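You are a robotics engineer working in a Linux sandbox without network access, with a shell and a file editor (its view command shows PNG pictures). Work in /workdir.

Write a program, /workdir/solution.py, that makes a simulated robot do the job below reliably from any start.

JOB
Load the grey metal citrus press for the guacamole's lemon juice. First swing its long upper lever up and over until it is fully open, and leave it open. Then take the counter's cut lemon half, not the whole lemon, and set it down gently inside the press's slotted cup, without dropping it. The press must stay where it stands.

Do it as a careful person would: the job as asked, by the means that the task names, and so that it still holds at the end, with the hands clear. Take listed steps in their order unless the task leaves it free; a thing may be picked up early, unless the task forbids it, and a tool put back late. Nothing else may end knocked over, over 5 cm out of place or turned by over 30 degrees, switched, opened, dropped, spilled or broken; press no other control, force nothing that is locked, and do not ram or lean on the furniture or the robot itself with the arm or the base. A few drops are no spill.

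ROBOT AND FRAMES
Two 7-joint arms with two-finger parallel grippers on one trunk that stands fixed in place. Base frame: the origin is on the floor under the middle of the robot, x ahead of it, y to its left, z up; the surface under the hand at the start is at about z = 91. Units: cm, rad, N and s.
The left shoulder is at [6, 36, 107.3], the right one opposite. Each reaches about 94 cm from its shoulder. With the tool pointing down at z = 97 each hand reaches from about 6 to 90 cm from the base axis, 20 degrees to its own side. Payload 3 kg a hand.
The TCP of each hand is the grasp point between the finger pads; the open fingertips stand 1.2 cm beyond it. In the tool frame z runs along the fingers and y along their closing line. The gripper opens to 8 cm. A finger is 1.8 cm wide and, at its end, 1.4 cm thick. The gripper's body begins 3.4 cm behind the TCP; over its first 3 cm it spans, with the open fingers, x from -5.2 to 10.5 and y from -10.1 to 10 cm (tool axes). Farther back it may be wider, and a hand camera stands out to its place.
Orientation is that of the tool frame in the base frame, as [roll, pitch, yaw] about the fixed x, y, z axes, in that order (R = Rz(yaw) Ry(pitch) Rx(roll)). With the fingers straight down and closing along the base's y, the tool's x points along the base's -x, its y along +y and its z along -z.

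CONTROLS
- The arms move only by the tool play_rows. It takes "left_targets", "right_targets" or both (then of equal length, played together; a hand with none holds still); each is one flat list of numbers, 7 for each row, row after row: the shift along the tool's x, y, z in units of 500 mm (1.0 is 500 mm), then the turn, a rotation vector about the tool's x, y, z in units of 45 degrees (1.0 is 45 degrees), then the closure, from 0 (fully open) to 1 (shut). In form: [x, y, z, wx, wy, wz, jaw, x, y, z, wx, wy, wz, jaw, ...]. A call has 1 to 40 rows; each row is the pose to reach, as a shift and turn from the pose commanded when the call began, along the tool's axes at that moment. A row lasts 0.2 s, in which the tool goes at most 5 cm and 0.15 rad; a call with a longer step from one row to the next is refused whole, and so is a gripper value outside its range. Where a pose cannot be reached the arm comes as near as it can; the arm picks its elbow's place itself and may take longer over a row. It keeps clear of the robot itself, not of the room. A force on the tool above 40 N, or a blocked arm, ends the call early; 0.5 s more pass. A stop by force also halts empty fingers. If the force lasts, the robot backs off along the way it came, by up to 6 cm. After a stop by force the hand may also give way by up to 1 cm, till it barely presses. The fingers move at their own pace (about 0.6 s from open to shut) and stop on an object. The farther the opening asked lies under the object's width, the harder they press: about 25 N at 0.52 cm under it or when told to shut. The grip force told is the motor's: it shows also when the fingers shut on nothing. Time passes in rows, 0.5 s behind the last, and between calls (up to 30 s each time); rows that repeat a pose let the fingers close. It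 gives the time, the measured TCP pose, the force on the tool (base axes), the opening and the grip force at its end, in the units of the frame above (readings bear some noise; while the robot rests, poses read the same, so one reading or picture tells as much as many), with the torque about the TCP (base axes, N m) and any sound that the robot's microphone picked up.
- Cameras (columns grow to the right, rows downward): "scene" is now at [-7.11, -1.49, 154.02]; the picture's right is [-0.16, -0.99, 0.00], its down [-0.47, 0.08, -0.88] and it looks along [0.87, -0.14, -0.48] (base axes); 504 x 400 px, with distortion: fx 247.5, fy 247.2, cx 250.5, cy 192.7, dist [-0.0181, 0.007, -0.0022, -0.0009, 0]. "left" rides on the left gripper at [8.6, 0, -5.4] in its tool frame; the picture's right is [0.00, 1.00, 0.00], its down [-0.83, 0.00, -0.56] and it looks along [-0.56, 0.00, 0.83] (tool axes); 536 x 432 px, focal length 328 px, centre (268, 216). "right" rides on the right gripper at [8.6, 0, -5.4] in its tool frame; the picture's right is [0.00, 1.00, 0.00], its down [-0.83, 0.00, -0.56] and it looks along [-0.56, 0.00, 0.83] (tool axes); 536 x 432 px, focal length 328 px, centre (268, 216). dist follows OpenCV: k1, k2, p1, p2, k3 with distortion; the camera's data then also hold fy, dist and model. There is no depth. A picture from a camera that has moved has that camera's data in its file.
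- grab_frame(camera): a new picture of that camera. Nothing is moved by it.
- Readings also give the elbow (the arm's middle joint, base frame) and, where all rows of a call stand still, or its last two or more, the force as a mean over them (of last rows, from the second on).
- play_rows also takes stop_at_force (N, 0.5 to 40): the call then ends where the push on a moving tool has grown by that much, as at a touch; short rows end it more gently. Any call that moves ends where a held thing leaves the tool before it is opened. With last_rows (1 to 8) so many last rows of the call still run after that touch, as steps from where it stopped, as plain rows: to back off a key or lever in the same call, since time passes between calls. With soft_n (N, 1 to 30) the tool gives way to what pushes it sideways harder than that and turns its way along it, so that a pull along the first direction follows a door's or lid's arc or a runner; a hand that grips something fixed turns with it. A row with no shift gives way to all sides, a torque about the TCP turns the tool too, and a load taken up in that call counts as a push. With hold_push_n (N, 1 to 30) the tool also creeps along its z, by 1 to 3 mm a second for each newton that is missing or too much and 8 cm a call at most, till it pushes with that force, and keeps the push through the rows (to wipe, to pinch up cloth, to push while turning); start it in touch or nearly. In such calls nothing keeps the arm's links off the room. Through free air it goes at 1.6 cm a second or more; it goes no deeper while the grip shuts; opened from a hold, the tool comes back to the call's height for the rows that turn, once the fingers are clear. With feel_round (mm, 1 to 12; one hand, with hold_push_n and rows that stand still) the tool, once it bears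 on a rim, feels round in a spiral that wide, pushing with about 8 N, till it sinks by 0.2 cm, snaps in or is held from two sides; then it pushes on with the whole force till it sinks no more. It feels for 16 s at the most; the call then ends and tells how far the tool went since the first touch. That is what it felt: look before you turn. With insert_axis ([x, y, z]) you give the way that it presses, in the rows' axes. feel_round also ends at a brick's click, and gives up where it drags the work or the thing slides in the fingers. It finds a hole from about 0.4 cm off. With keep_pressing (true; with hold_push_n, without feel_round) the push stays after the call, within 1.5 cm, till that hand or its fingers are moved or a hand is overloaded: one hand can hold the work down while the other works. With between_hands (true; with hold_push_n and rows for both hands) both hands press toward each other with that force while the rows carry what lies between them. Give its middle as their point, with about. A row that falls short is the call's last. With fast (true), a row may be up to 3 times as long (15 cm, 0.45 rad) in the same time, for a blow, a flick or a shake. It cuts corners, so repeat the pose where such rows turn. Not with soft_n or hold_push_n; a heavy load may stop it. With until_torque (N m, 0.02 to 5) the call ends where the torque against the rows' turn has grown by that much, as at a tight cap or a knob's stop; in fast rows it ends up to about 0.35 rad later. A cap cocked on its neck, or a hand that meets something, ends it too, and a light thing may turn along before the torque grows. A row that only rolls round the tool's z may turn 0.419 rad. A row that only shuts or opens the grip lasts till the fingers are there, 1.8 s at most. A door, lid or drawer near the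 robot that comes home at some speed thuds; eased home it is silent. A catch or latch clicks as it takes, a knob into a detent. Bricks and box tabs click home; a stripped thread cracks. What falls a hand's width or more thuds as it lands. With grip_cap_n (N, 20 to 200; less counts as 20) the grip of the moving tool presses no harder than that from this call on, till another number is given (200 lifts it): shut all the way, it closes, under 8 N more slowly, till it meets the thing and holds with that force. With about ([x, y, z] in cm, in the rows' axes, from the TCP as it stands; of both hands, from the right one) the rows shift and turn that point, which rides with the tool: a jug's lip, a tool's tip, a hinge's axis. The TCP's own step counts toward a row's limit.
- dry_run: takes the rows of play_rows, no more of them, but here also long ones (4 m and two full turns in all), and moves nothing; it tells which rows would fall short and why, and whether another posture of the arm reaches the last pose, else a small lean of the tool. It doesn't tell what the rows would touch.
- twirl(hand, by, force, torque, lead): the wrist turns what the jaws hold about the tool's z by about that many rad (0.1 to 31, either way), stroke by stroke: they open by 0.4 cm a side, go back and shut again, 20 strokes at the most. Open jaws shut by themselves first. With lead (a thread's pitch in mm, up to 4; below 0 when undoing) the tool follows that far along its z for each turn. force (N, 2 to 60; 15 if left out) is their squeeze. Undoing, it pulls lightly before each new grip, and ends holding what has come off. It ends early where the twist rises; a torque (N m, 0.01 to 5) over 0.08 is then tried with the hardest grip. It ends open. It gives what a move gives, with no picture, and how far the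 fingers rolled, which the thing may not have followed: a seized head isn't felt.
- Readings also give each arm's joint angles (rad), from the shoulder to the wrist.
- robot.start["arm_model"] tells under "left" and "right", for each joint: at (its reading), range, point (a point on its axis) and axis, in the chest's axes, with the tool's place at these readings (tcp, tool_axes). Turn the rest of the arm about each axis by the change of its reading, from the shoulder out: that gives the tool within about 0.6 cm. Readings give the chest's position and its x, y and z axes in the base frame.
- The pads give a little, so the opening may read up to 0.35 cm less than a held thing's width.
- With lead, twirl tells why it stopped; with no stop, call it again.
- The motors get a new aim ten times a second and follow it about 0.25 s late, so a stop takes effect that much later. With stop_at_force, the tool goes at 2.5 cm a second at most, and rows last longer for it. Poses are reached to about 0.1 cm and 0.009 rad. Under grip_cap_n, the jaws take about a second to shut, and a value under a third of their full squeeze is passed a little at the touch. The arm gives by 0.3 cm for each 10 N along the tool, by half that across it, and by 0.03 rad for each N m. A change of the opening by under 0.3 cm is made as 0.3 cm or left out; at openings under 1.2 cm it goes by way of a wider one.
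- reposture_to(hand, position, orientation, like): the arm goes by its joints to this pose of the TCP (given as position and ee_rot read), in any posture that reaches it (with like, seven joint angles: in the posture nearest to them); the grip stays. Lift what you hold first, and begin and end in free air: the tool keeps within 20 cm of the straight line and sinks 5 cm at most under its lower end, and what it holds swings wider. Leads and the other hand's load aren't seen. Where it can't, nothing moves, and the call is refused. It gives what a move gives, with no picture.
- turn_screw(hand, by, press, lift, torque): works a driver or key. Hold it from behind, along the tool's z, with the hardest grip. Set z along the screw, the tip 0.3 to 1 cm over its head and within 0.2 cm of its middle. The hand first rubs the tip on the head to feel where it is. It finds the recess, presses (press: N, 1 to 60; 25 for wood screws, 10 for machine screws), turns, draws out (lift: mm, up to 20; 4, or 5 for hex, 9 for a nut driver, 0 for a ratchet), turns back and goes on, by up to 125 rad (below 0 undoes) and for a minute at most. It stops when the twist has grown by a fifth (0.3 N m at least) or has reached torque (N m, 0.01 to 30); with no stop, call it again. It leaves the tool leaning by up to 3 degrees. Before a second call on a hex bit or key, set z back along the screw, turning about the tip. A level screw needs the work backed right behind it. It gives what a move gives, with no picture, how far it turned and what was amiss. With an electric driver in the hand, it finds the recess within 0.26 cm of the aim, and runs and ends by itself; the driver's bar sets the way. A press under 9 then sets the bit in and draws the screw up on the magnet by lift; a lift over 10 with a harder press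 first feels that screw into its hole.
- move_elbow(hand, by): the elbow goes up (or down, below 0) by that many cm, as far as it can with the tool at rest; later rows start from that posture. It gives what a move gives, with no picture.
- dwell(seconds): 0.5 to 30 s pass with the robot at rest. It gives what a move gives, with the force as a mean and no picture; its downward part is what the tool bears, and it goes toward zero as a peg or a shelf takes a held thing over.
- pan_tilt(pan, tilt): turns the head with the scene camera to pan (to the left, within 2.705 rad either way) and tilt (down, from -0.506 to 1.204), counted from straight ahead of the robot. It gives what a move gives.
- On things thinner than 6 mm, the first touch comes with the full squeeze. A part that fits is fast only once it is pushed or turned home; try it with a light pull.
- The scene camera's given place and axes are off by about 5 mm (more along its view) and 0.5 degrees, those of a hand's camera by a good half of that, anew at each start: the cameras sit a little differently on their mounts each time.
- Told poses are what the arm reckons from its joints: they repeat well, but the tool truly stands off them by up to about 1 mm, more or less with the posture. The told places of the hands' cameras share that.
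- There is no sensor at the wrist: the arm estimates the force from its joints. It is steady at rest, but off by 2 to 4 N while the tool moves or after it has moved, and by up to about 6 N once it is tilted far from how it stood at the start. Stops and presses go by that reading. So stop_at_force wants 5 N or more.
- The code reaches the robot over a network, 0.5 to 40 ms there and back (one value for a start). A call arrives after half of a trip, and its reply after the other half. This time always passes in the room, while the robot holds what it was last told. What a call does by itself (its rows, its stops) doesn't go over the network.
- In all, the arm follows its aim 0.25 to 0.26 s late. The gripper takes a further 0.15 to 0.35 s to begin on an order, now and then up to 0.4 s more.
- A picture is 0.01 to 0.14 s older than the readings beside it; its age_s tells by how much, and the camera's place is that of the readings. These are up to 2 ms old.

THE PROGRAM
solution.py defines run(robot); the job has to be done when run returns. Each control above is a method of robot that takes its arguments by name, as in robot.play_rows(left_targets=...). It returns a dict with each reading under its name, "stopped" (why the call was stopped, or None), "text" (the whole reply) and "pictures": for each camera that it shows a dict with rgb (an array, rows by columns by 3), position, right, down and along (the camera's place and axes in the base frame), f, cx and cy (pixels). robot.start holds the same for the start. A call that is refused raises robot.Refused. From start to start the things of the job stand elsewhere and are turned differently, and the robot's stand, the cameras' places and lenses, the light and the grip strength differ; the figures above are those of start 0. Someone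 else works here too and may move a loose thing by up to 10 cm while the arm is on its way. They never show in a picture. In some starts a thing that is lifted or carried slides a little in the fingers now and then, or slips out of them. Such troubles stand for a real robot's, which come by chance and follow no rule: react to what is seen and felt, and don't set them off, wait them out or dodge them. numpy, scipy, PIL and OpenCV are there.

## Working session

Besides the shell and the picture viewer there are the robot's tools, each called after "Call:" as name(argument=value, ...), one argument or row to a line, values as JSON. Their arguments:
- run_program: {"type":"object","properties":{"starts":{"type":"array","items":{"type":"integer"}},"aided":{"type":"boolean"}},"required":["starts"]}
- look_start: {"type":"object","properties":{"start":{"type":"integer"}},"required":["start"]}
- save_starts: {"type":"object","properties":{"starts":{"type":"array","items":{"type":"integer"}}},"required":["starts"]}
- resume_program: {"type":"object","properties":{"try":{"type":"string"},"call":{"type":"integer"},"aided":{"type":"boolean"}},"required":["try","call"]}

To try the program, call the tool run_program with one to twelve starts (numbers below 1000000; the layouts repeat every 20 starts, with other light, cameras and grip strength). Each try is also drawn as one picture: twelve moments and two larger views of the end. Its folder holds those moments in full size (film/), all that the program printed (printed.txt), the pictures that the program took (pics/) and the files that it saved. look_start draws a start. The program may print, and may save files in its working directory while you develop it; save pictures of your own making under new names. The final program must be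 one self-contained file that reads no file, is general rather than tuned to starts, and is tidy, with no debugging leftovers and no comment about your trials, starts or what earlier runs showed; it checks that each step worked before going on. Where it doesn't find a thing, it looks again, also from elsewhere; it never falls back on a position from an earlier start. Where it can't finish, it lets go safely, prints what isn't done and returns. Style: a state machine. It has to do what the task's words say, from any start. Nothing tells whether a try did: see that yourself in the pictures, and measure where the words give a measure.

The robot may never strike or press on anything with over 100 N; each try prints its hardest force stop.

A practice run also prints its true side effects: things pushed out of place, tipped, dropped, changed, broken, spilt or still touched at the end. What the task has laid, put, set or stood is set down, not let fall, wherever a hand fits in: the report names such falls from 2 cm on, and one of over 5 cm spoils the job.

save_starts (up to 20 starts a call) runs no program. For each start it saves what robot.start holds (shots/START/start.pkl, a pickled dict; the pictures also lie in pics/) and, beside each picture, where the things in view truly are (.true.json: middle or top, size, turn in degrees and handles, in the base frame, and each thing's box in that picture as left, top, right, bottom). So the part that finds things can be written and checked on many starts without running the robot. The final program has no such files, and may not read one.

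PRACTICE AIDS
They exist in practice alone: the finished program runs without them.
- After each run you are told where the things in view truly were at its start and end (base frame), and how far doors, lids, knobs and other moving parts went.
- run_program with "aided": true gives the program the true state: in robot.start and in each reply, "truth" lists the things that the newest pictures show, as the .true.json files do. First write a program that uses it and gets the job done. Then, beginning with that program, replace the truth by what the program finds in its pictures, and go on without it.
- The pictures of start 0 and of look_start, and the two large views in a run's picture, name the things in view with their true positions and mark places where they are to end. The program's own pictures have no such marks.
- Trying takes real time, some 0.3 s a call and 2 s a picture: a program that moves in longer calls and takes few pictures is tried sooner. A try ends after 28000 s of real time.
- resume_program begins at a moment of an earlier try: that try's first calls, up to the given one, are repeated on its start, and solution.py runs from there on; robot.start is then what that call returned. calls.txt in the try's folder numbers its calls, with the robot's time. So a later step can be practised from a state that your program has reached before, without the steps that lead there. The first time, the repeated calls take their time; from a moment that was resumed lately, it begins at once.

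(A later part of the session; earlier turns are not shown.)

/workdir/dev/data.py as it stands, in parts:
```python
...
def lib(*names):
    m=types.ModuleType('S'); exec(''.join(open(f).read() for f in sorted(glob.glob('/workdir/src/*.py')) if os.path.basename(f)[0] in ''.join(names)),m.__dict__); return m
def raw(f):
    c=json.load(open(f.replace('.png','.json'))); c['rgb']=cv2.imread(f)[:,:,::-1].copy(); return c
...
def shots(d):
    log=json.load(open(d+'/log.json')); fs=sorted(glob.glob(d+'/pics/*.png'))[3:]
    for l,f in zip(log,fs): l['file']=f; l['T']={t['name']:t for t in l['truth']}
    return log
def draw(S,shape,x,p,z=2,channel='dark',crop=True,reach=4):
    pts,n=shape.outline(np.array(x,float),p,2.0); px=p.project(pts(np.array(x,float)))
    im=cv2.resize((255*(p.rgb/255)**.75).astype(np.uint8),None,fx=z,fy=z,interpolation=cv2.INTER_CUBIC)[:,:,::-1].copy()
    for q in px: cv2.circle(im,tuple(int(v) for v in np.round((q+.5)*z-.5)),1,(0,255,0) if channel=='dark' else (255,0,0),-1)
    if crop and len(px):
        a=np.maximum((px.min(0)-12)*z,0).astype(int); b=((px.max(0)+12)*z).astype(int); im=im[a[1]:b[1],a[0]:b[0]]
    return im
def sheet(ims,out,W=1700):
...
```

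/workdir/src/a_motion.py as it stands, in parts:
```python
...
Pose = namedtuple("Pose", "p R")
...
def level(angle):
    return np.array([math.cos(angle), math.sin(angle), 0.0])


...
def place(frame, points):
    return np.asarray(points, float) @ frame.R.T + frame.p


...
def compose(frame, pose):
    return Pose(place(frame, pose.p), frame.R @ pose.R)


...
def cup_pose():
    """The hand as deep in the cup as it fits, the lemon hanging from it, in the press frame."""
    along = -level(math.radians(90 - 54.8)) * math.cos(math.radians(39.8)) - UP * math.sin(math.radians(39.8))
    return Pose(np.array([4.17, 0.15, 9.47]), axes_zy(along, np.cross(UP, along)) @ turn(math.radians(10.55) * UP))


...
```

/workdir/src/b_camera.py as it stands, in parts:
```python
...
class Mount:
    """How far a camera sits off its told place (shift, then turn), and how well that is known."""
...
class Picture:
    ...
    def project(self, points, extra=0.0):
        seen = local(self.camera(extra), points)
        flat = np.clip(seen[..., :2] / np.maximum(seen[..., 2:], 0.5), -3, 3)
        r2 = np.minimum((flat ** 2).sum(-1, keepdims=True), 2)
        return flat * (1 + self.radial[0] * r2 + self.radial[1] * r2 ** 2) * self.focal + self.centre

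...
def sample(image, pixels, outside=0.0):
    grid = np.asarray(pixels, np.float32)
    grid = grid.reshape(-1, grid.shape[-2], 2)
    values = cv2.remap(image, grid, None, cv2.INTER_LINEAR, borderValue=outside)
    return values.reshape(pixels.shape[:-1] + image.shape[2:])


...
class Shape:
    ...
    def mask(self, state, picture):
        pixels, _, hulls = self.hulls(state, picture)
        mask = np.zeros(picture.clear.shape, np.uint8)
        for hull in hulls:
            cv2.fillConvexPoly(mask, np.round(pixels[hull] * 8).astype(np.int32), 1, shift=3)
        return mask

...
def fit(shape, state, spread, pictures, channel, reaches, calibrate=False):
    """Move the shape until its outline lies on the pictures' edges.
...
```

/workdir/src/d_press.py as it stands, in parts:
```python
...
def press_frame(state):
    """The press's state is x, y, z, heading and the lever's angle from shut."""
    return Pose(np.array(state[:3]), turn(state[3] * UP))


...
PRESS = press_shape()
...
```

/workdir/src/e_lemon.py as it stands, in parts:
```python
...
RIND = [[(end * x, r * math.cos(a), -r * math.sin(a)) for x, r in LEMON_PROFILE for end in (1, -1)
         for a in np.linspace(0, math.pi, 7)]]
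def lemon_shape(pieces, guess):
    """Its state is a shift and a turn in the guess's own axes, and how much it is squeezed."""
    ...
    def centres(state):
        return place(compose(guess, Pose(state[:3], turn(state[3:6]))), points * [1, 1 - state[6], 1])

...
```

View /tmp/a.png

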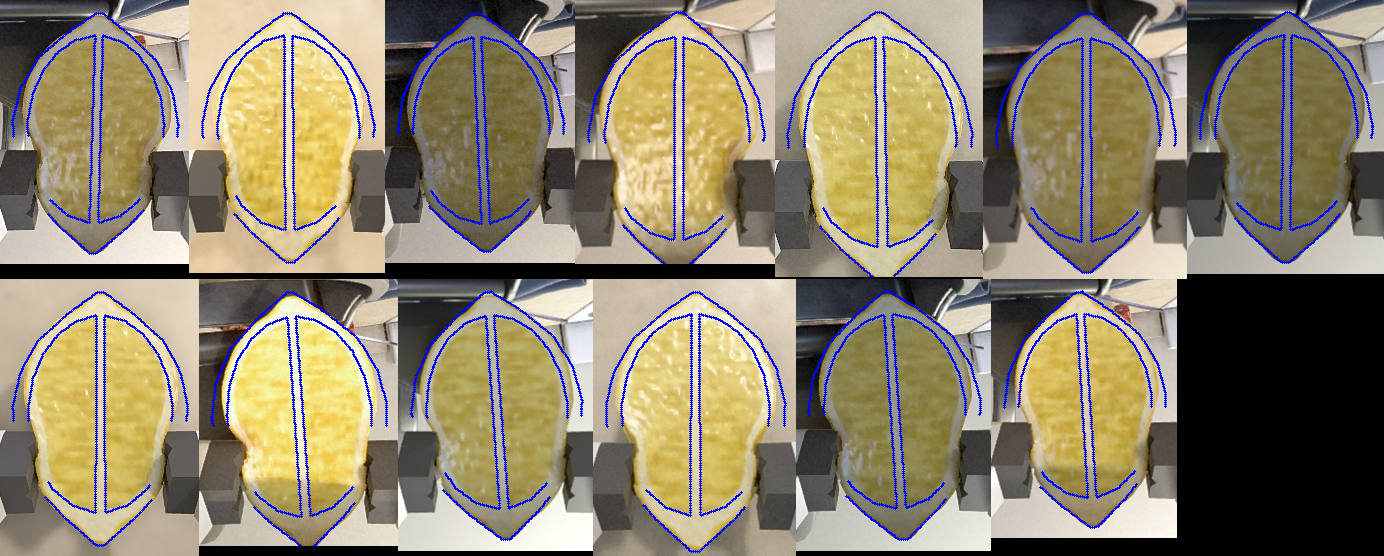

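Call:
run_program(
  starts=[40,61,82,104,125,146,167,188,210,232],
  aided=false,
)

```text
start 40: the program ran to its end; ended at 105 s after 52 calls; force stops 0; side effects: none; picture: runs/014_start40/film.png
truly, at the start (base frame, cm): citrus press lever middle [82.4, -1.5, 99.4], turned to 143.0 degrees (shut 143.0, open 0.0); lemon half middle [57.8, 3.7, 92.6]
truly, at the end (base frame, cm): citrus press lever middle [78.2, -9.5, 104.0], turned to -0.0 degrees (shut 143.0, open 0.0); lemon half middle [81.0, -3.6, 96.6]; citrus press cup top [81.4, -3.7, 93.6], turned -118.0 degrees; slotted strainer middle [82.3, -2.3, 96.2], turned -118.0 degrees; citrus press middle [84.3, 1.8, 96.0], turned -118.0 degrees; tablespoon middle [82.6, -21.5, 97.2], turned 169.0 degrees; peeled avocado half middle [77.2, -19.8, 92.9]; peeled avocado half middle [70.8, -19.7, 92.9]; tomato piece middle [79.1, -22.3, 95.3]; tomato piece middle [76.9, -22.7, 95.3]; tomato piece middle [80.9, -21.6, 94.4]; peeled avocado half middle [71.9, -23.5, 95.0]; tomato piece middle [78.8, -24.2, 95.5]; tomato piece middle [77.3, -24.3, 95.2]; avocado chunk middle [78.9, -23.4, 93.7]; tomato piece middle [76.0, -24.9, 95.1]
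truly, parts that move: citrus press lever turns from 143 (shut) to 0 (open) degrees: 143 at the start, -0 to 143 on the way, -0 at the end; pepper mill head turns from 0 (shut) to 360 (open) degrees: 0 at the start, 0 to 0 on the way, 0 at the end

start 61: the program ran to its end; ended at 96 s after 50 calls; force stops 0; side effects: none; picture: runs/014_start61/film.png
truly, at the start (base frame, cm): citrus press lever middle [82.4, -1.5, 99.4], turned to 143.0 degrees (shut 143.0, open 0.0); lemon half middle [69.1, 4.9, 92.6]; potato masher middle [58.0, 32.0, 94.0], turned 95.0 degrees; peeled avocado half middle [71.9, -23.5, 95.0]; peeled avocado half middle [67.4, -26.4, 92.9]; peeled avocado half middle [70.8, -19.7, 92.9]; green chilli piece middle [73.3, -28.6, 95.4]; tomato piece middle [73.7, -27.6, 95.4]; tomato piece middle [74.5, -26.2, 95.5]; tomato piece middle [74.0, -29.0, 96.0]
truly, at the end (base frame, cm): citrus press lever middle [78.2, -9.5, 104.0], turned to -0.0 degrees (shut 143.0, open 0.0); lemon half middle [80.8, -4.6, 96.6]; citrus press cup top [81.4, -3.7, 93.6], turned -119.0 degrees; slotted strainer middle [82.4, -2.3, 96.2], turned -119.0 degrees; citrus press middle [84.4, 1.7, 96.0], turned -119.0 degrees; tablespoon middle [82.6, -21.5, 97.2], turned 169.0 degrees; peeled avocado half middle [77.2, -19.8, 92.9]; peeled avocado half middle [70.8, -19.7, 92.9]; tomato piece middle [79.1, -22.3, 95.3]; tomato piece middle [76.9, -22.7, 95.3]; tomato piece middle [80.9, -21.6, 94.4]; peeled avocado half middle [71.9, -23.5, 95.0]; tomato piece middle [78.8, -24.2, 95.5]; tomato piece middle [77.3, -24.3, 95.2]; avocado chunk middle [78.9, -23.4, 93.7]; tomato piece middle [76.0, -24.9, 95.1]
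truly, parts that move: citrus press lever turns from 143 (shut) to 0 (open) degrees: 143 at the start, -0 to 143 on the way, -0 at the end; pepper mill head turns from 0 (shut) to 360 (open) degrees: 0 at the start, 0 to 0 on the way, 0 at the end

start 82: the program ran to its end; ended at 96 s after 50 calls; force stops 0; side effects: none; picture: runs/014_start82/film.png
truly, at the start (base frame, cm): citrus press lever middle [82.4, -1.6, 99.4], turned to 143.0 degrees (shut 143.0, open 0.0); lemon half middle [69.5, 10.2, 92.6]; potato masher middle [58.0, 32.0, 94.0], turned 95.0 degrees; fork middle [66.5, 31.0, 92.1], turned 88.0 degrees
truly, at the end (base frame, cm): citrus press lever middle [78.3, -9.5, 104.0], turned to -0.0 degrees (shut 143.0, open 0.0); lemon half middle [80.9, -4.6, 96.6]; citrus press cup top [81.3, -3.7, 93.6], turned -118.0 degrees; slotted strainer middle [82.3, -2.3, 96.2], turned -118.0 degrees; citrus press middle [84.2, 1.8, 96.0], turned -118.0 degrees; tablespoon middle [82.6, -21.5, 97.2], turned 169.0 degrees; peeled avocado half middle [77.2, -19.9, 92.9]; peeled avocado half middle [70.8, -19.7, 92.9]; tomato piece middle [79.1, -22.3, 95.3]; tomato piece middle [76.9, -22.7, 95.3]; tomato piece middle [80.8, -21.6, 94.4]; peeled avocado half middle [71.9, -23.5, 95.0]; tomato piece middle [78.8, -24.2, 95.5]; tomato piece middle [77.3, -24.3, 95.2]; avocado chunk middle [78.9, -23.4, 93.7]; tomato piece middle [75.9, -24.9, 95.1]
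truly, parts that move: citrus press lever turns from 143 (shut) to 0 (open) degrees: 143 at the start, -0 to 143 on the way, -0 at the end; pepper mill head turns from 0 (shut) to 360 (open) degrees: 0 at the start, 0 to 0 on the way, 0 at the end

start 104: the program ran to its end; ended at 104 s after 51 calls; force stops 0; side effects: none; picture: runs/014_start104/film.png
truly, at the start (base frame, cm): citrus press lever middle [82.4, -1.6, 99.4], turned to 143.0 degrees (shut 143.0, open 0.0); lemon half middle [69.1, 11.8, 92.6]; peeled avocado half middle [71.9, -23.5, 95.0]; tomato piece middle [74.0, -29.0, 96.0]; green chilli piece middle [73.3, -28.6, 95.4]; tomato piece middle [73.7, -27.6, 95.4]; tomato piece middle [74.5, -26.2, 95.5]; tomato piece middle [75.6, -29.8, 96.3]; tomato piece middle [73.3, -30.1, 95.4]; green chilli piece middle [74.6, -30.7, 96.0]; tomato piece middle [75.4, -27.7, 95.8]; peeled avocado half middle [67.4, -26.4, 92.9]; tomato piece middle [76.0, -31.3, 96.5]; tomato piece middle [76.6, -28.4, 96.2]; tomato piece middle [75.9, -24.9, 95.1]; tomato piece middle [77.4, -30.2, 96.4]
truly, at the end (base frame, cm): citrus press lever middle [78.2, -9.5, 104.0], turned to -0.0 degrees (shut 143.0, open 0.0); lemon half middle [81.9, -5.1, 96.7]; citrus press cup top [81.4, -3.7, 93.6], turned -119.0 degrees; slotted strainer middle [82.3, -2.3, 96.2], turned -119.0 degrees; citrus press middle [84.3, 1.8, 96.0], turned -119.0 degrees; tablespoon middle [82.6, -21.5, 97.2], turned 169.0 degrees; peeled avocado half middle [77.2, -19.9, 92.9]; peeled avocado half middle [70.8, -19.7, 92.9]; tomato piece middle [79.1, -22.3, 95.3]; tomato piece middle [76.9, -22.7, 95.3]; tomato piece middle [80.8, -21.6, 94.4];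 peeled avocado half middle [71.9, -23.5, 95.0]; tomato piece middle [78.8, -24.2, 95.5]; tomato piece middle [77.3, -24.3, 95.2]; avocado chunk middle [78.9, -23.4, 93.7]; tomato piece middle [75.9, -24.9, 95.1]
truly, parts that move: citrus press lever turns from 143 (shut) to 0 (open) degrees: 143 at the start, -0 to 143 on the way, -0 at the end; pepper mill head turns from 0 (shut) to 360 (open) degrees: 0 at the start, 0 to 0 on the way, 0 at the end

start 125: the program ran to its end; ended at 100 s after 49 calls; force stops 0; side effects: none; picture: runs/014_start125/film.png
truly, at the start (base frame, cm): citrus press lever middle [82.4, -6.5, 99.4], turned to 143.0 degrees (shut 143.0, open 0.0); lemon half middle [55.0, 6.5, 92.6]; potato masher middle [58.0, 27.0, 94.0], turned 95.0 degrees
truly, at the end (base frame, cm): citrus press lever middle [78.2, -14.5, 104.0], turned to -0.0 degrees (shut 143.0, open 0.0); lemon half middle [80.4, -9.3, 96.6]; citrus press cup top [81.3, -8.7, 93.6], turned -118.0 degrees; slotted strainer middle [82.3, -7.3, 96.2], turned -118.0 degrees; citrus press middle [84.3, -3.2, 96.0], turned -118.0 degrees; tablespoon middle [82.6, -26.5, 97.2], turned 169.0 degrees; peeled avocado half middle [77.2, -24.8, 92.9]; peeled avocado half middle [70.8, -24.7, 92.9]; tomato piece middle [79.1, -27.3, 95.3]; tomato piece middle [76.9, -27.7, 95.3]; tomato piece middle [80.9, -26.6, 94.4]; peeled avocado half middle [71.9, -28.5, 95.0]; tomato piece middle [78.8, -29.2, 95.5]; tomato piece middle [77.3, -29.3, 95.2]; avocado chunk middle [78.9, -28.4, 93.7]; tomato piece middle [76.0, -29.9, 95.1]
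truly, parts that move: citrus press lever turns from 143 (shut) to 0 (open) degrees: 143 at the start, -0 to 143 on the way, -0 at the end

start 146: the program ran to its end; ended at 95 s after 50 calls; force stops 0; side effects: none; picture: runs/014_start146/film.png
truly, at the start (base frame, cm): citrus press lever middle [82.4, -1.5, 99.4], turned to 143.0 degrees (shut 143.0, open 0.0); lemon half middle [52.6, 1.5, 92.6]; peeled avocado half middle [67.4, -26.4, 92.9]; peeled avocado half middle [71.9, -23.5, 95.0]; pepper mill head middle [30.0, -50.0, 105.3], turned to 0.0 degrees (shut 0.0, open 360.0); peeled avocado half middle [70.8, -19.7, 92.9]; green chilli piece middle [73.3, -28.6, 95.4]; tomato piece middle [73.7, -27.6, 95.4]; tomato piece middle [74.0, -29.0, 96.0]; tomato piece middle [74.5, -26.2, 95.5]; tomato piece middle [73.3, -30.1, 95.4]; avocado chunk middle [71.7, -27.8, 93.7]; green chilli piece middle [74.6, -30.7, 96.0]; tomato piece middle [75.4, -27.7, 95.8]
truly, at the end (base frame, cm): citrus press lever middle [78.2, -9.5, 104.0], turned to -0.0 degrees (shut 143.0, open 0.0); lemon half middle [80.0, -4.1, 96.3]; citrus press cup top [81.4, -3.7, 93.6], turned -118.0 degrees; slotted strainer middle [82.3, -2.3, 96.2], turned -118.0 degrees; citrus press middle [84.3, 1.8, 96.0], turned -118.0 degrees; tablespoon middle [82.6, -21.5, 97.2], turned 169.0 degrees; peeled avocado half middle [77.2, -19.8, 92.9]; peeled avocado half middle [70.8, -19.7, 92.9]; tomato piece middle [79.1, -22.3, 95.3]; tomato piece middle [76.9, -22.7, 95.3]; tomato piece middle [80.9, -21.6, 94.4]; peeled avocado half middle [71.9, -23.5, 95.0]; tomato piece middle [78.8, -24.2, 95.5]; tomato piece middle [77.3, -24.3, 95.2]; avocado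 chunk middle [78.9, -23.4, 93.7]; tomato piece middle [76.0, -24.9, 95.1]
truly, parts that move: citrus press lever turns from 143 (shut) to 0 (open) degrees: 143 at the start, -0 to 143 on the way, -0 at the end; pepper mill head turns from 0 (shut) to 360 (open) degrees: 0 at the start, 0 to 0 on the way, 0 at the end

start 167: the program ran to its end; ended at 94 s after 49 calls; force stops 0; side effects: none; picture: runs/014_start167/film.png
truly, at the start (base frame, cm): citrus press lever middle [82.4, -1.5, 99.4], turned to 143.0 degrees (shut 143.0, open 0.0); lemon half middle [58.4, 13.6, 92.6]
truly, at the end (base frame, cm): citrus press lever middle [78.2, -9.5, 104.0], turned to -0.0 degrees (shut 143.0, open 0.0); lemon half middle [81.8, -4.0, 95.9]; citrus press cup top [81.4, -3.7, 93.6], turned -118.0 degrees; slotted strainer middle [82.3, -2.3, 96.2], turned -118.0 degrees; citrus press middle [84.3, 1.8, 96.0], turned -118.0 degrees; tablespoon middle [82.6, -21.5, 97.2], turned 169.0 degrees; peeled avocado half middle [77.2, -19.8, 92.9]; peeled avocado half middle [70.8, -19.7, 92.9]; tomato piece middle [79.1, -22.3, 95.3]; tomato piece middle [76.9, -22.7, 95.3]; tomato piece middle [80.9, -21.6, 94.4]; peeled avocado half middle [71.9, -23.5, 95.0]; tomato piece middle [78.8, -24.2, 95.5]; tomato piece middle [77.3, -24.3, 95.2]; avocado chunk middle [78.9, -23.4, 93.7]; tomato piece middle [76.0, -24.9, 95.1]
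truly, parts that move: citrus press lever turns from 143 (shut) to 0 (open) degrees: 143 at the start, -0 to 143 on the way, -0 at the end; pepper mill head turns from 0 (shut) to 360 (open) degrees: 0 at the start, 0 to 0 on the way, 0 at the end

start 188: the program ran to its end; ended at 100 s after 51 calls; force stops 0; side effects: none; picture: runs/014_start188/film.png
truly, at the start (base frame, cm): citrus press lever middle [82.4, 3.5, 99.4], turned to 143.0 degrees (shut 143.0, open 0.0); lemon half middle [56.6, 18.3, 92.6]; potato masher middle [58.0, 37.0, 94.0], turned 95.0 degrees
truly, at the end (base frame, cm): citrus press lever middle [78.3, -4.5, 104.0], turned to -0.0 degrees (shut 143.0, open 0.0); lemon half middle [80.2, 0.7, 96.5]; citrus press cup top [81.3, 1.3, 93.6], turned -118.0 degrees; slotted strainer middle [82.3, 2.7, 96.2], turned -118.0 degrees; citrus press middle [84.2, 6.8, 96.0], turned -118.0 degrees; tablespoon middle [82.6, -16.5, 97.2], turned 169.0 degrees; peeled avocado half middle [77.2, -14.8, 92.9]; peeled avocado half middle [70.8, -14.7, 92.9]; tomato piece middle [79.1, -17.3, 95.3]; tomato piece middle [76.9, -17.7, 95.3]; tomato piece middle [80.9, -16.6, 94.4]; peeled avocado half middle [71.9, -18.5, 95.0]; tomato piece middle [78.8, -19.2, 95.5]; tomato piece middle [77.3, -19.3, 95.2]; avocado chunk middle [78.9, -18.4, 93.7]; tomato piece middle [76.0, -19.9, 95.1]
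truly, parts that move: citrus press lever turns from 143 (shut) to 0 (open) degrees: 143 at the start, -0 to 143 on the way, -0 at the end; pepper mill head turns from 0 (shut) to 360 (open) degrees: 0 at the start, 0 to 0 on the way, 0 at the end

start 210: the program ran to its end; ended at 98 s after 50 calls; force stops 0; side effects: none; picture: runs/014_start210/film.png
truly, at the start (base frame, cm): citrus press lever middle [82.4, -1.6, 99.4], turned to 143.0 degrees (shut 143.0, open 0.0); lemon half middle [63.6, -4.8, 92.6]
truly, at the end (base frame, cm): citrus press lever middle [78.2, -9.5, 104.0], turned to -0.0 degrees (shut 143.0, open 0.0); lemon half middle [80.2, -4.2, 96.4]; citrus press cup top [81.3, -3.7, 93.6], turned -118.0 degrees; slotted strainer middle [82.3, -2.3, 96.2], turned -118.0 degrees; citrus press middle [84.3, 1.8, 96.0], turned -118.0 degrees; tablespoon middle [82.6, -21.5, 97.2], turned 169.0 degrees; peeled avocado half middle [77.2, -19.9, 92.9]; peeled avocado half middle [70.8, -19.7, 92.9]; tomato piece middle [79.1, -22.3, 95.3]; tomato piece middle [76.9, -22.7, 95.3]; tomato piece middle [80.8, -21.6, 94.4]; peeled avocado half middle [71.9, -23.5, 95.0]; tomato piece middle [78.8, -24.2, 95.5]; tomato piece middle [77.3, -24.3, 95.2]; avocado chunk middle [78.9, -23.4, 93.7]; tomato piece middle [75.9, -24.9, 95.1]
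truly, parts that move: citrus press lever turns from 143 (shut) to 0 (open) degrees: 143 at the start, -0 to 143 on the way, -0 at the end

start 232: the program ran to its end; ended at 107 s after 52 calls; force stops 0; side effects: none; picture: runs/014_start232/film.png
truly, at the start (base frame, cm): citrus press lever middle [82.4, -1.5, 99.4], turned to 143.0 degrees (shut 143.0, open 0.0); lemon half middle [76.9, 18.6, 92.6]; potato masher middle [58.0, 32.0, 94.0], turned 95.0 degrees; fork middle [66.5, 31.0, 92.1], turned 88.0 degrees
truly, at the end (base frame, cm): citrus press lever middle [78.2, -9.5, 104.0], turned to -0.0 degrees (shut 143.0, open 0.0); lemon half middle [81.3, -3.8, 95.9]; citrus press cup top [81.4, -3.7, 93.6], turned -118.0 degrees; slotted strainer middle [82.3, -2.3, 96.2], turned -118.0 degrees; citrus press middle [84.3, 1.8, 96.0], turned -118.0 degrees; tablespoon middle [82.6, -21.5, 97.2], turned 169.0 degrees; peeled avocado half middle [77.2, -19.8, 92.9]; peeled avocado half middle [70.8, -19.7, 92.9]; tomato piece middle [79.1, -22.3, 95.3]; tomato piece middle [76.9, -22.7, 95.3]; tomato piece middle [80.9, -21.6, 94.4]; peeled avocado half middle [71.9, -23.5, 95.0]; tomato piece middle [78.8, -24.2, 95.5]; tomato piece middle [77.3, -24.3, 95.2]; avocado chunk middle [78.9, -23.4, 93.7]; tomato piece middle [76.0, -24.9, 95.1]
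truly, parts that move: citrus press lever turns from 143 (shut) to 0 (open) degrees: 143 at the start, -0 to 143 on the way, -0 at the end; pepper mill head turns from 0 (shut) to 360 (open) degrees: 0 at the start, 0 to 0 on the way, 0 at the end
```

```bash
cd /workdir && for d in runs/014_*; do echo $d $(grep -E 'in hand|last look' $d/dev.txt | sed -E 's/\[[^]]*\] //2' | cut -c7- | tr '\n' ';'); done | cut -c1-220; cat > dev/t23.py <<'E'
from data import *
S=lib('abcdef'); ims=[]
for d in sorted(glob.glob(sys.argv[1])):
    for l in shots(d)[-2:]:
        m=S.Mount(1); m.error=np.array(l['mount']); p=S.Picture(raw(l['file']),m,l['gap'])
        c=p.project(S.place(S.press_frame(l['press']),[3,0,7])).astype(int)
        im=(255*(p.rgb/255)**.75).astype(np.uint8)[max(0,c[1]-85):c[1]+85,c[0]-85:c[0]+85,::-1]
        ims.append(cv2.resize(im,None,fx=1.6,fy=1.6,interpolation=cv2.INTER_CUBIC))
sheet(ims,'/tmp/a.png',1650)
E
python3 dev/t23.py 'runs/014_*'
```

```text
runs/014_start104 last look [-0.02 0.01 -0.03] 0.97;in hand [0.00 -0.00 -0.10] 0.87 3.77;in hand [0.06 -0.06 -0.05] 0.84 3.67;in hand [-0.02 0.01 0.02] 0.86 3.67;
runs/014_start125 last look [0.05 -0.14 0.06] 0.98;in hand [-0.11 -0.06 -0.24] 0.90 3.53;in hand [-0.04 0.02 -0.10] 0.86 3.53;in hand [0.13 0.04 0.02] 0.88 3.53;
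runs/014_start146 last look [-0.00 -0.01 -0.03] 0.97;in hand [-0.05 -0.06 -0.11] 0.81 3.73;in hand [-0.03 -0.02 -0.05] 0.75 3.72;in hand [0.03 -0.04 -0.00] 0.77 3.72;
runs/014_start167 last look [-0.02 0.00 0.01] 0.97;in hand [-0.05 0.01 -0.08] 0.87 3.72;in hand [0.08 -0.02 -0.09] 0.82 3.71;in hand [0.02 0.04 0.00] 0.82 3.71;
runs/014_start188 last look [-0.01 0.03 -0.00] 0.97;in hand [-0.00 0.06 -0.06] 0.84 3.71;in hand [0.05 -0.08 0.01] 0.86 3.67;in hand [-0.00 0.01 -0.01] 0.85 3.67;
runs/014_start210 last look [0.04 -0.00 -0.10] 0.97;in hand [-0.00 0.01 -0.13] 0.90 3.72;in hand [-0.04 -0.06 -0.08] 0.88 3.72;in hand [-0.07 0.01 0.04] 0.88 3.72;
runs/014_start232 last look [0.00 -0.04 0.02] 0.95;in hand [0.13 -0.02 -0.06] 0.73 3.73;in hand [0.00 0.16 0.02] 0.85 3.70;in hand [-0.01 -0.00 -0.03] 0.84 3.70;
runs/014_start40 last look [-0.02 -0.01 -0.01] 0.96;in hand [0.01 0.02 -0.09] 0.85 3.69;in hand [0.05 -0.16 -0.09] 0.83 3.59;in hand [0.01 -0.01 -0.00] 0.83 3.59;
runs/014_start61 last look [0.00 -0.06 -0.02] 0.97;in hand [0.04 -0.01 -0.10] 0.89 3.68;in hand [-0.10 -0.07 -0.06] 0.85 3.58;in hand [0.01 0.02 0.03] 0.85 3.58;
runs/014_start82 last look [0.01 0.06 0.06] 0.98;in hand [0.05 -0.07 -0.18] 0.87 3.62;in hand [-0.09 -0.04 -0.03] 0.83 3.60;in hand [0.04 0.00 -0.03] 0.82 3.60;
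```

View /tmp/a.png

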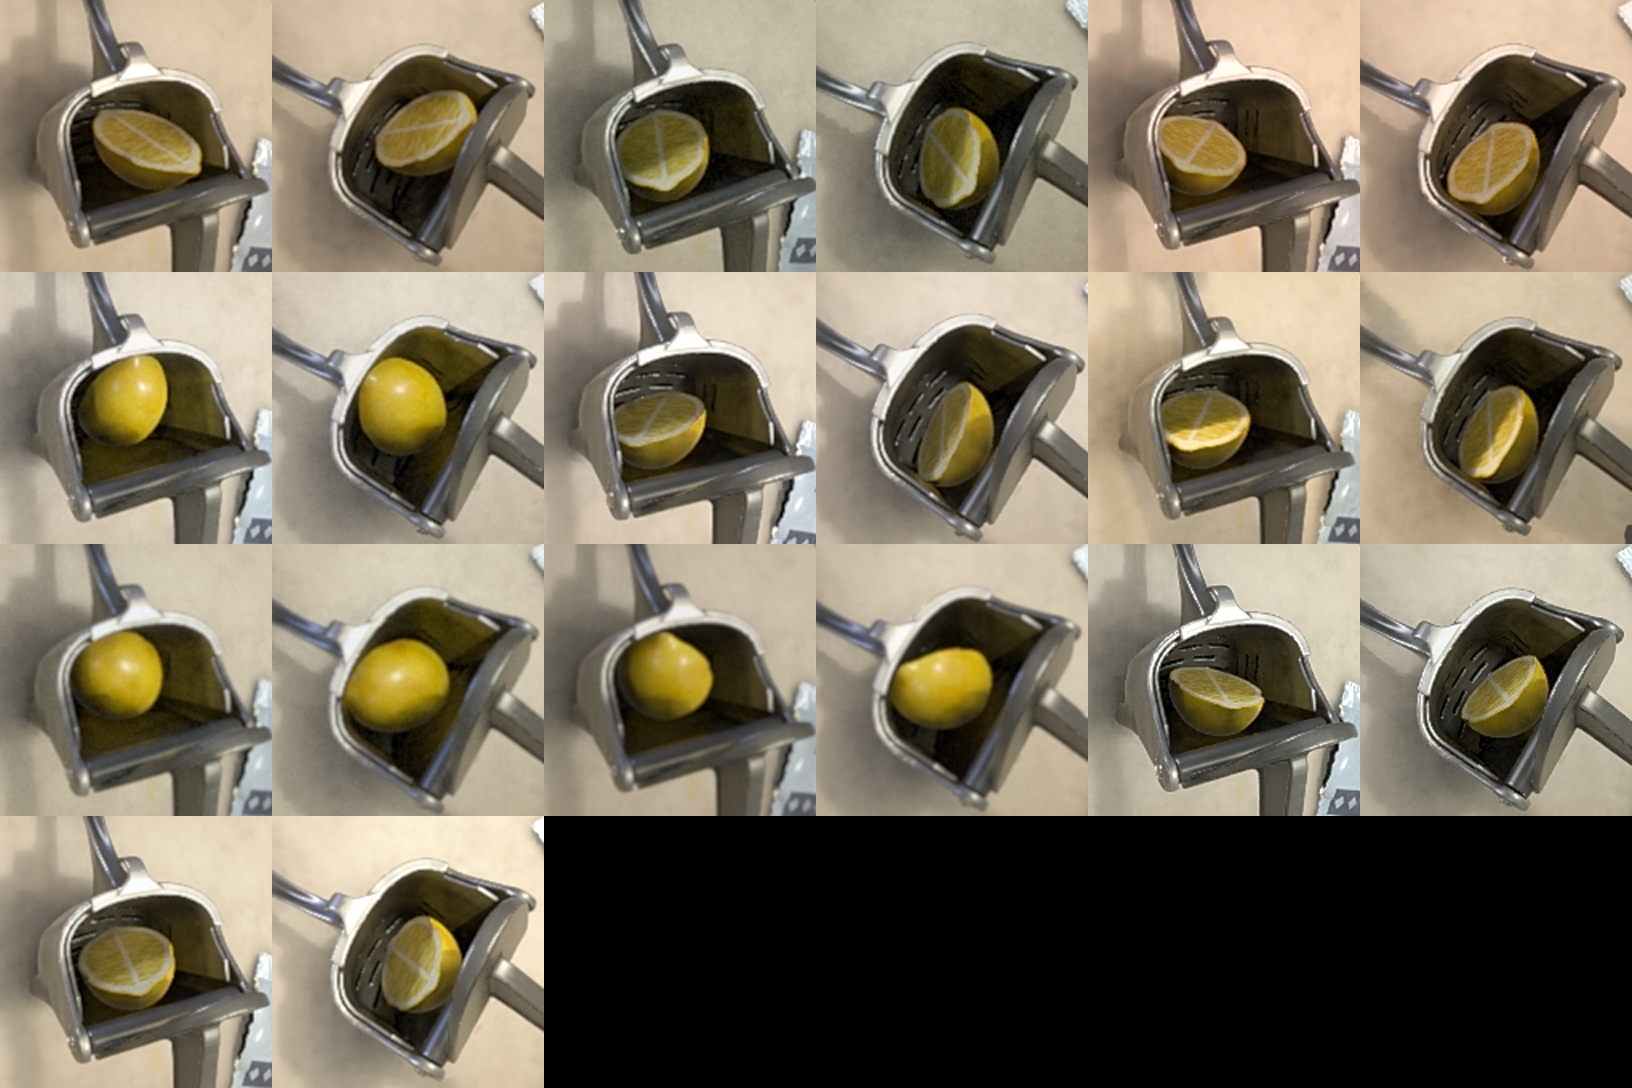

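```bash
cd /workdir && cat > dev/t24.py <<'E'
from data import *
S=lib('abcdef'); rng=np.random.default_rng(0); ims=[]
half=[(0.45,4.0),(4,3.9),(5.3,2.4),(5.8,0.5)]
M=np.array(half+[(u,-v) for u,v in half[::-1]],np.float32)
def incup(p,press):
    grid=np.stack(np.meshgrid(np.arange(-4,10,.25),np.arange(-8,8,.25),[8.1],indexing='ij'),-1).reshape(-1,3)
    d=np.array([cv2.pointPolygonTest(M,(float(u),float(v)),True) for u,v,_ in grid])
    px=p.project(S.place(S.press_frame(press),grid))
    y=S.sample(p.yellow,px)-np.median(p.yellow[p.clear>0])
    return [((y>t)&(d>0)).sum()/16 for t in (.2,.35,.5)]+[((y>.35)&(d<-.3)&(d>-3)).sum()/16]
A=[];B=[];T=[];F={1:[],2:[],4:[],8:[]};G=[]
for d in sorted(glob.glob('runs/01[1234]_*')):
    L=shots(d)
    def pic(l):
        m=S.Mount(1); m.error=np.array(l['mount']); return S.Picture(raw(l['file']),m,l['gap'])
    H=[l for l in L if l['in_hand']]
    if not H: continue
    press=np.array(H[0]['press'])
    A+=[incup(pic(l),press) for l in L[5:7]]; B+=[incup(pic(l),press) for l in L[-2:]]
    l=H[1]; p=pic(l); g=S.compose(S.Pose(np.array(l['p']),np.array(l['R'])),S.Pose(*map(np.array,l['in_hand'])))
    p.clear[cv2.dilate(S.lemon_shape(S.RIND,g).mask(np.zeros(7),p),np.ones((21,21)))>0]=0
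    def chk(x):
        s,m=S.fit(S.PRESS,x,[0.4,0.4,0.01,0.02,0.005],[p],'dark',(14,6,4,3)); return m,np.linalg.norm(S.PRESS.centres(s)-S.PRESS.centres(x),axis=1).max(),s
    m,mv,s=chk(press); T.append((m,mv))
    if len(T)%8==1: ims.append(draw(S,S.PRESS,s,p,1,crop=False))
    for k in F:
        x=press.copy(); x[:3]+=k*S.level(rng.uniform(0,7)); F[k].append(chk(x)[:2])
    ih=S.Pose(*map(np.array,H[0]['in_hand'])); pts=S.place(S.compose(S.cup_pose(),ih),S.RIND[0])
    G.append((min(cv2.pointPolygonTest(M,(float(u),float(v)),True) for u,v,z in pts if z<8.3),pts[:,2].min()))
np.set_printoptions(precision=2,suppress=True,linewidth=200)
print('empty',np.max(A,0),'loaded min',np.min(B,0),'max',np.max(B,0)); print('fit',np.min(G,0),np.max(G,0))
print('true',np.percentile(T,[0,10,50,90,100],axis=0).T)
for k in F: print(k,np.percentile(F[k],[0,10,50,90,100],axis=0).T.ravel())
sheet(ims[:3],'/tmp/a.png',1650)
E
python3 dev/t24.py
```

```text
empty [0.06 0.   0.   0.  ] loaded min [18.25 11.88  8.69  0.  ] max [36.88 35.12 31.69  1.56]
fit [-0.08  3.98] [-0.07  3.98]
true [[0.36 0.41 0.52 0.65 0.74]
 [0.07 0.09 0.3  0.54 0.68]]
1 [0.12 0.34 0.43 0.64 0.72 0.17 0.3  0.73 1.07 1.18]
2 [0.09 0.1  0.18 0.35 0.39 0.14 0.25 0.58 0.91 1.14]
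4 [0.04 0.07 0.12 0.33 0.45 0.14 0.21 0.42 0.82 0.94]
8 [0.02 0.05 0.14 0.23 0.34 0.24 0.35 0.6  0.82 1.05]
```

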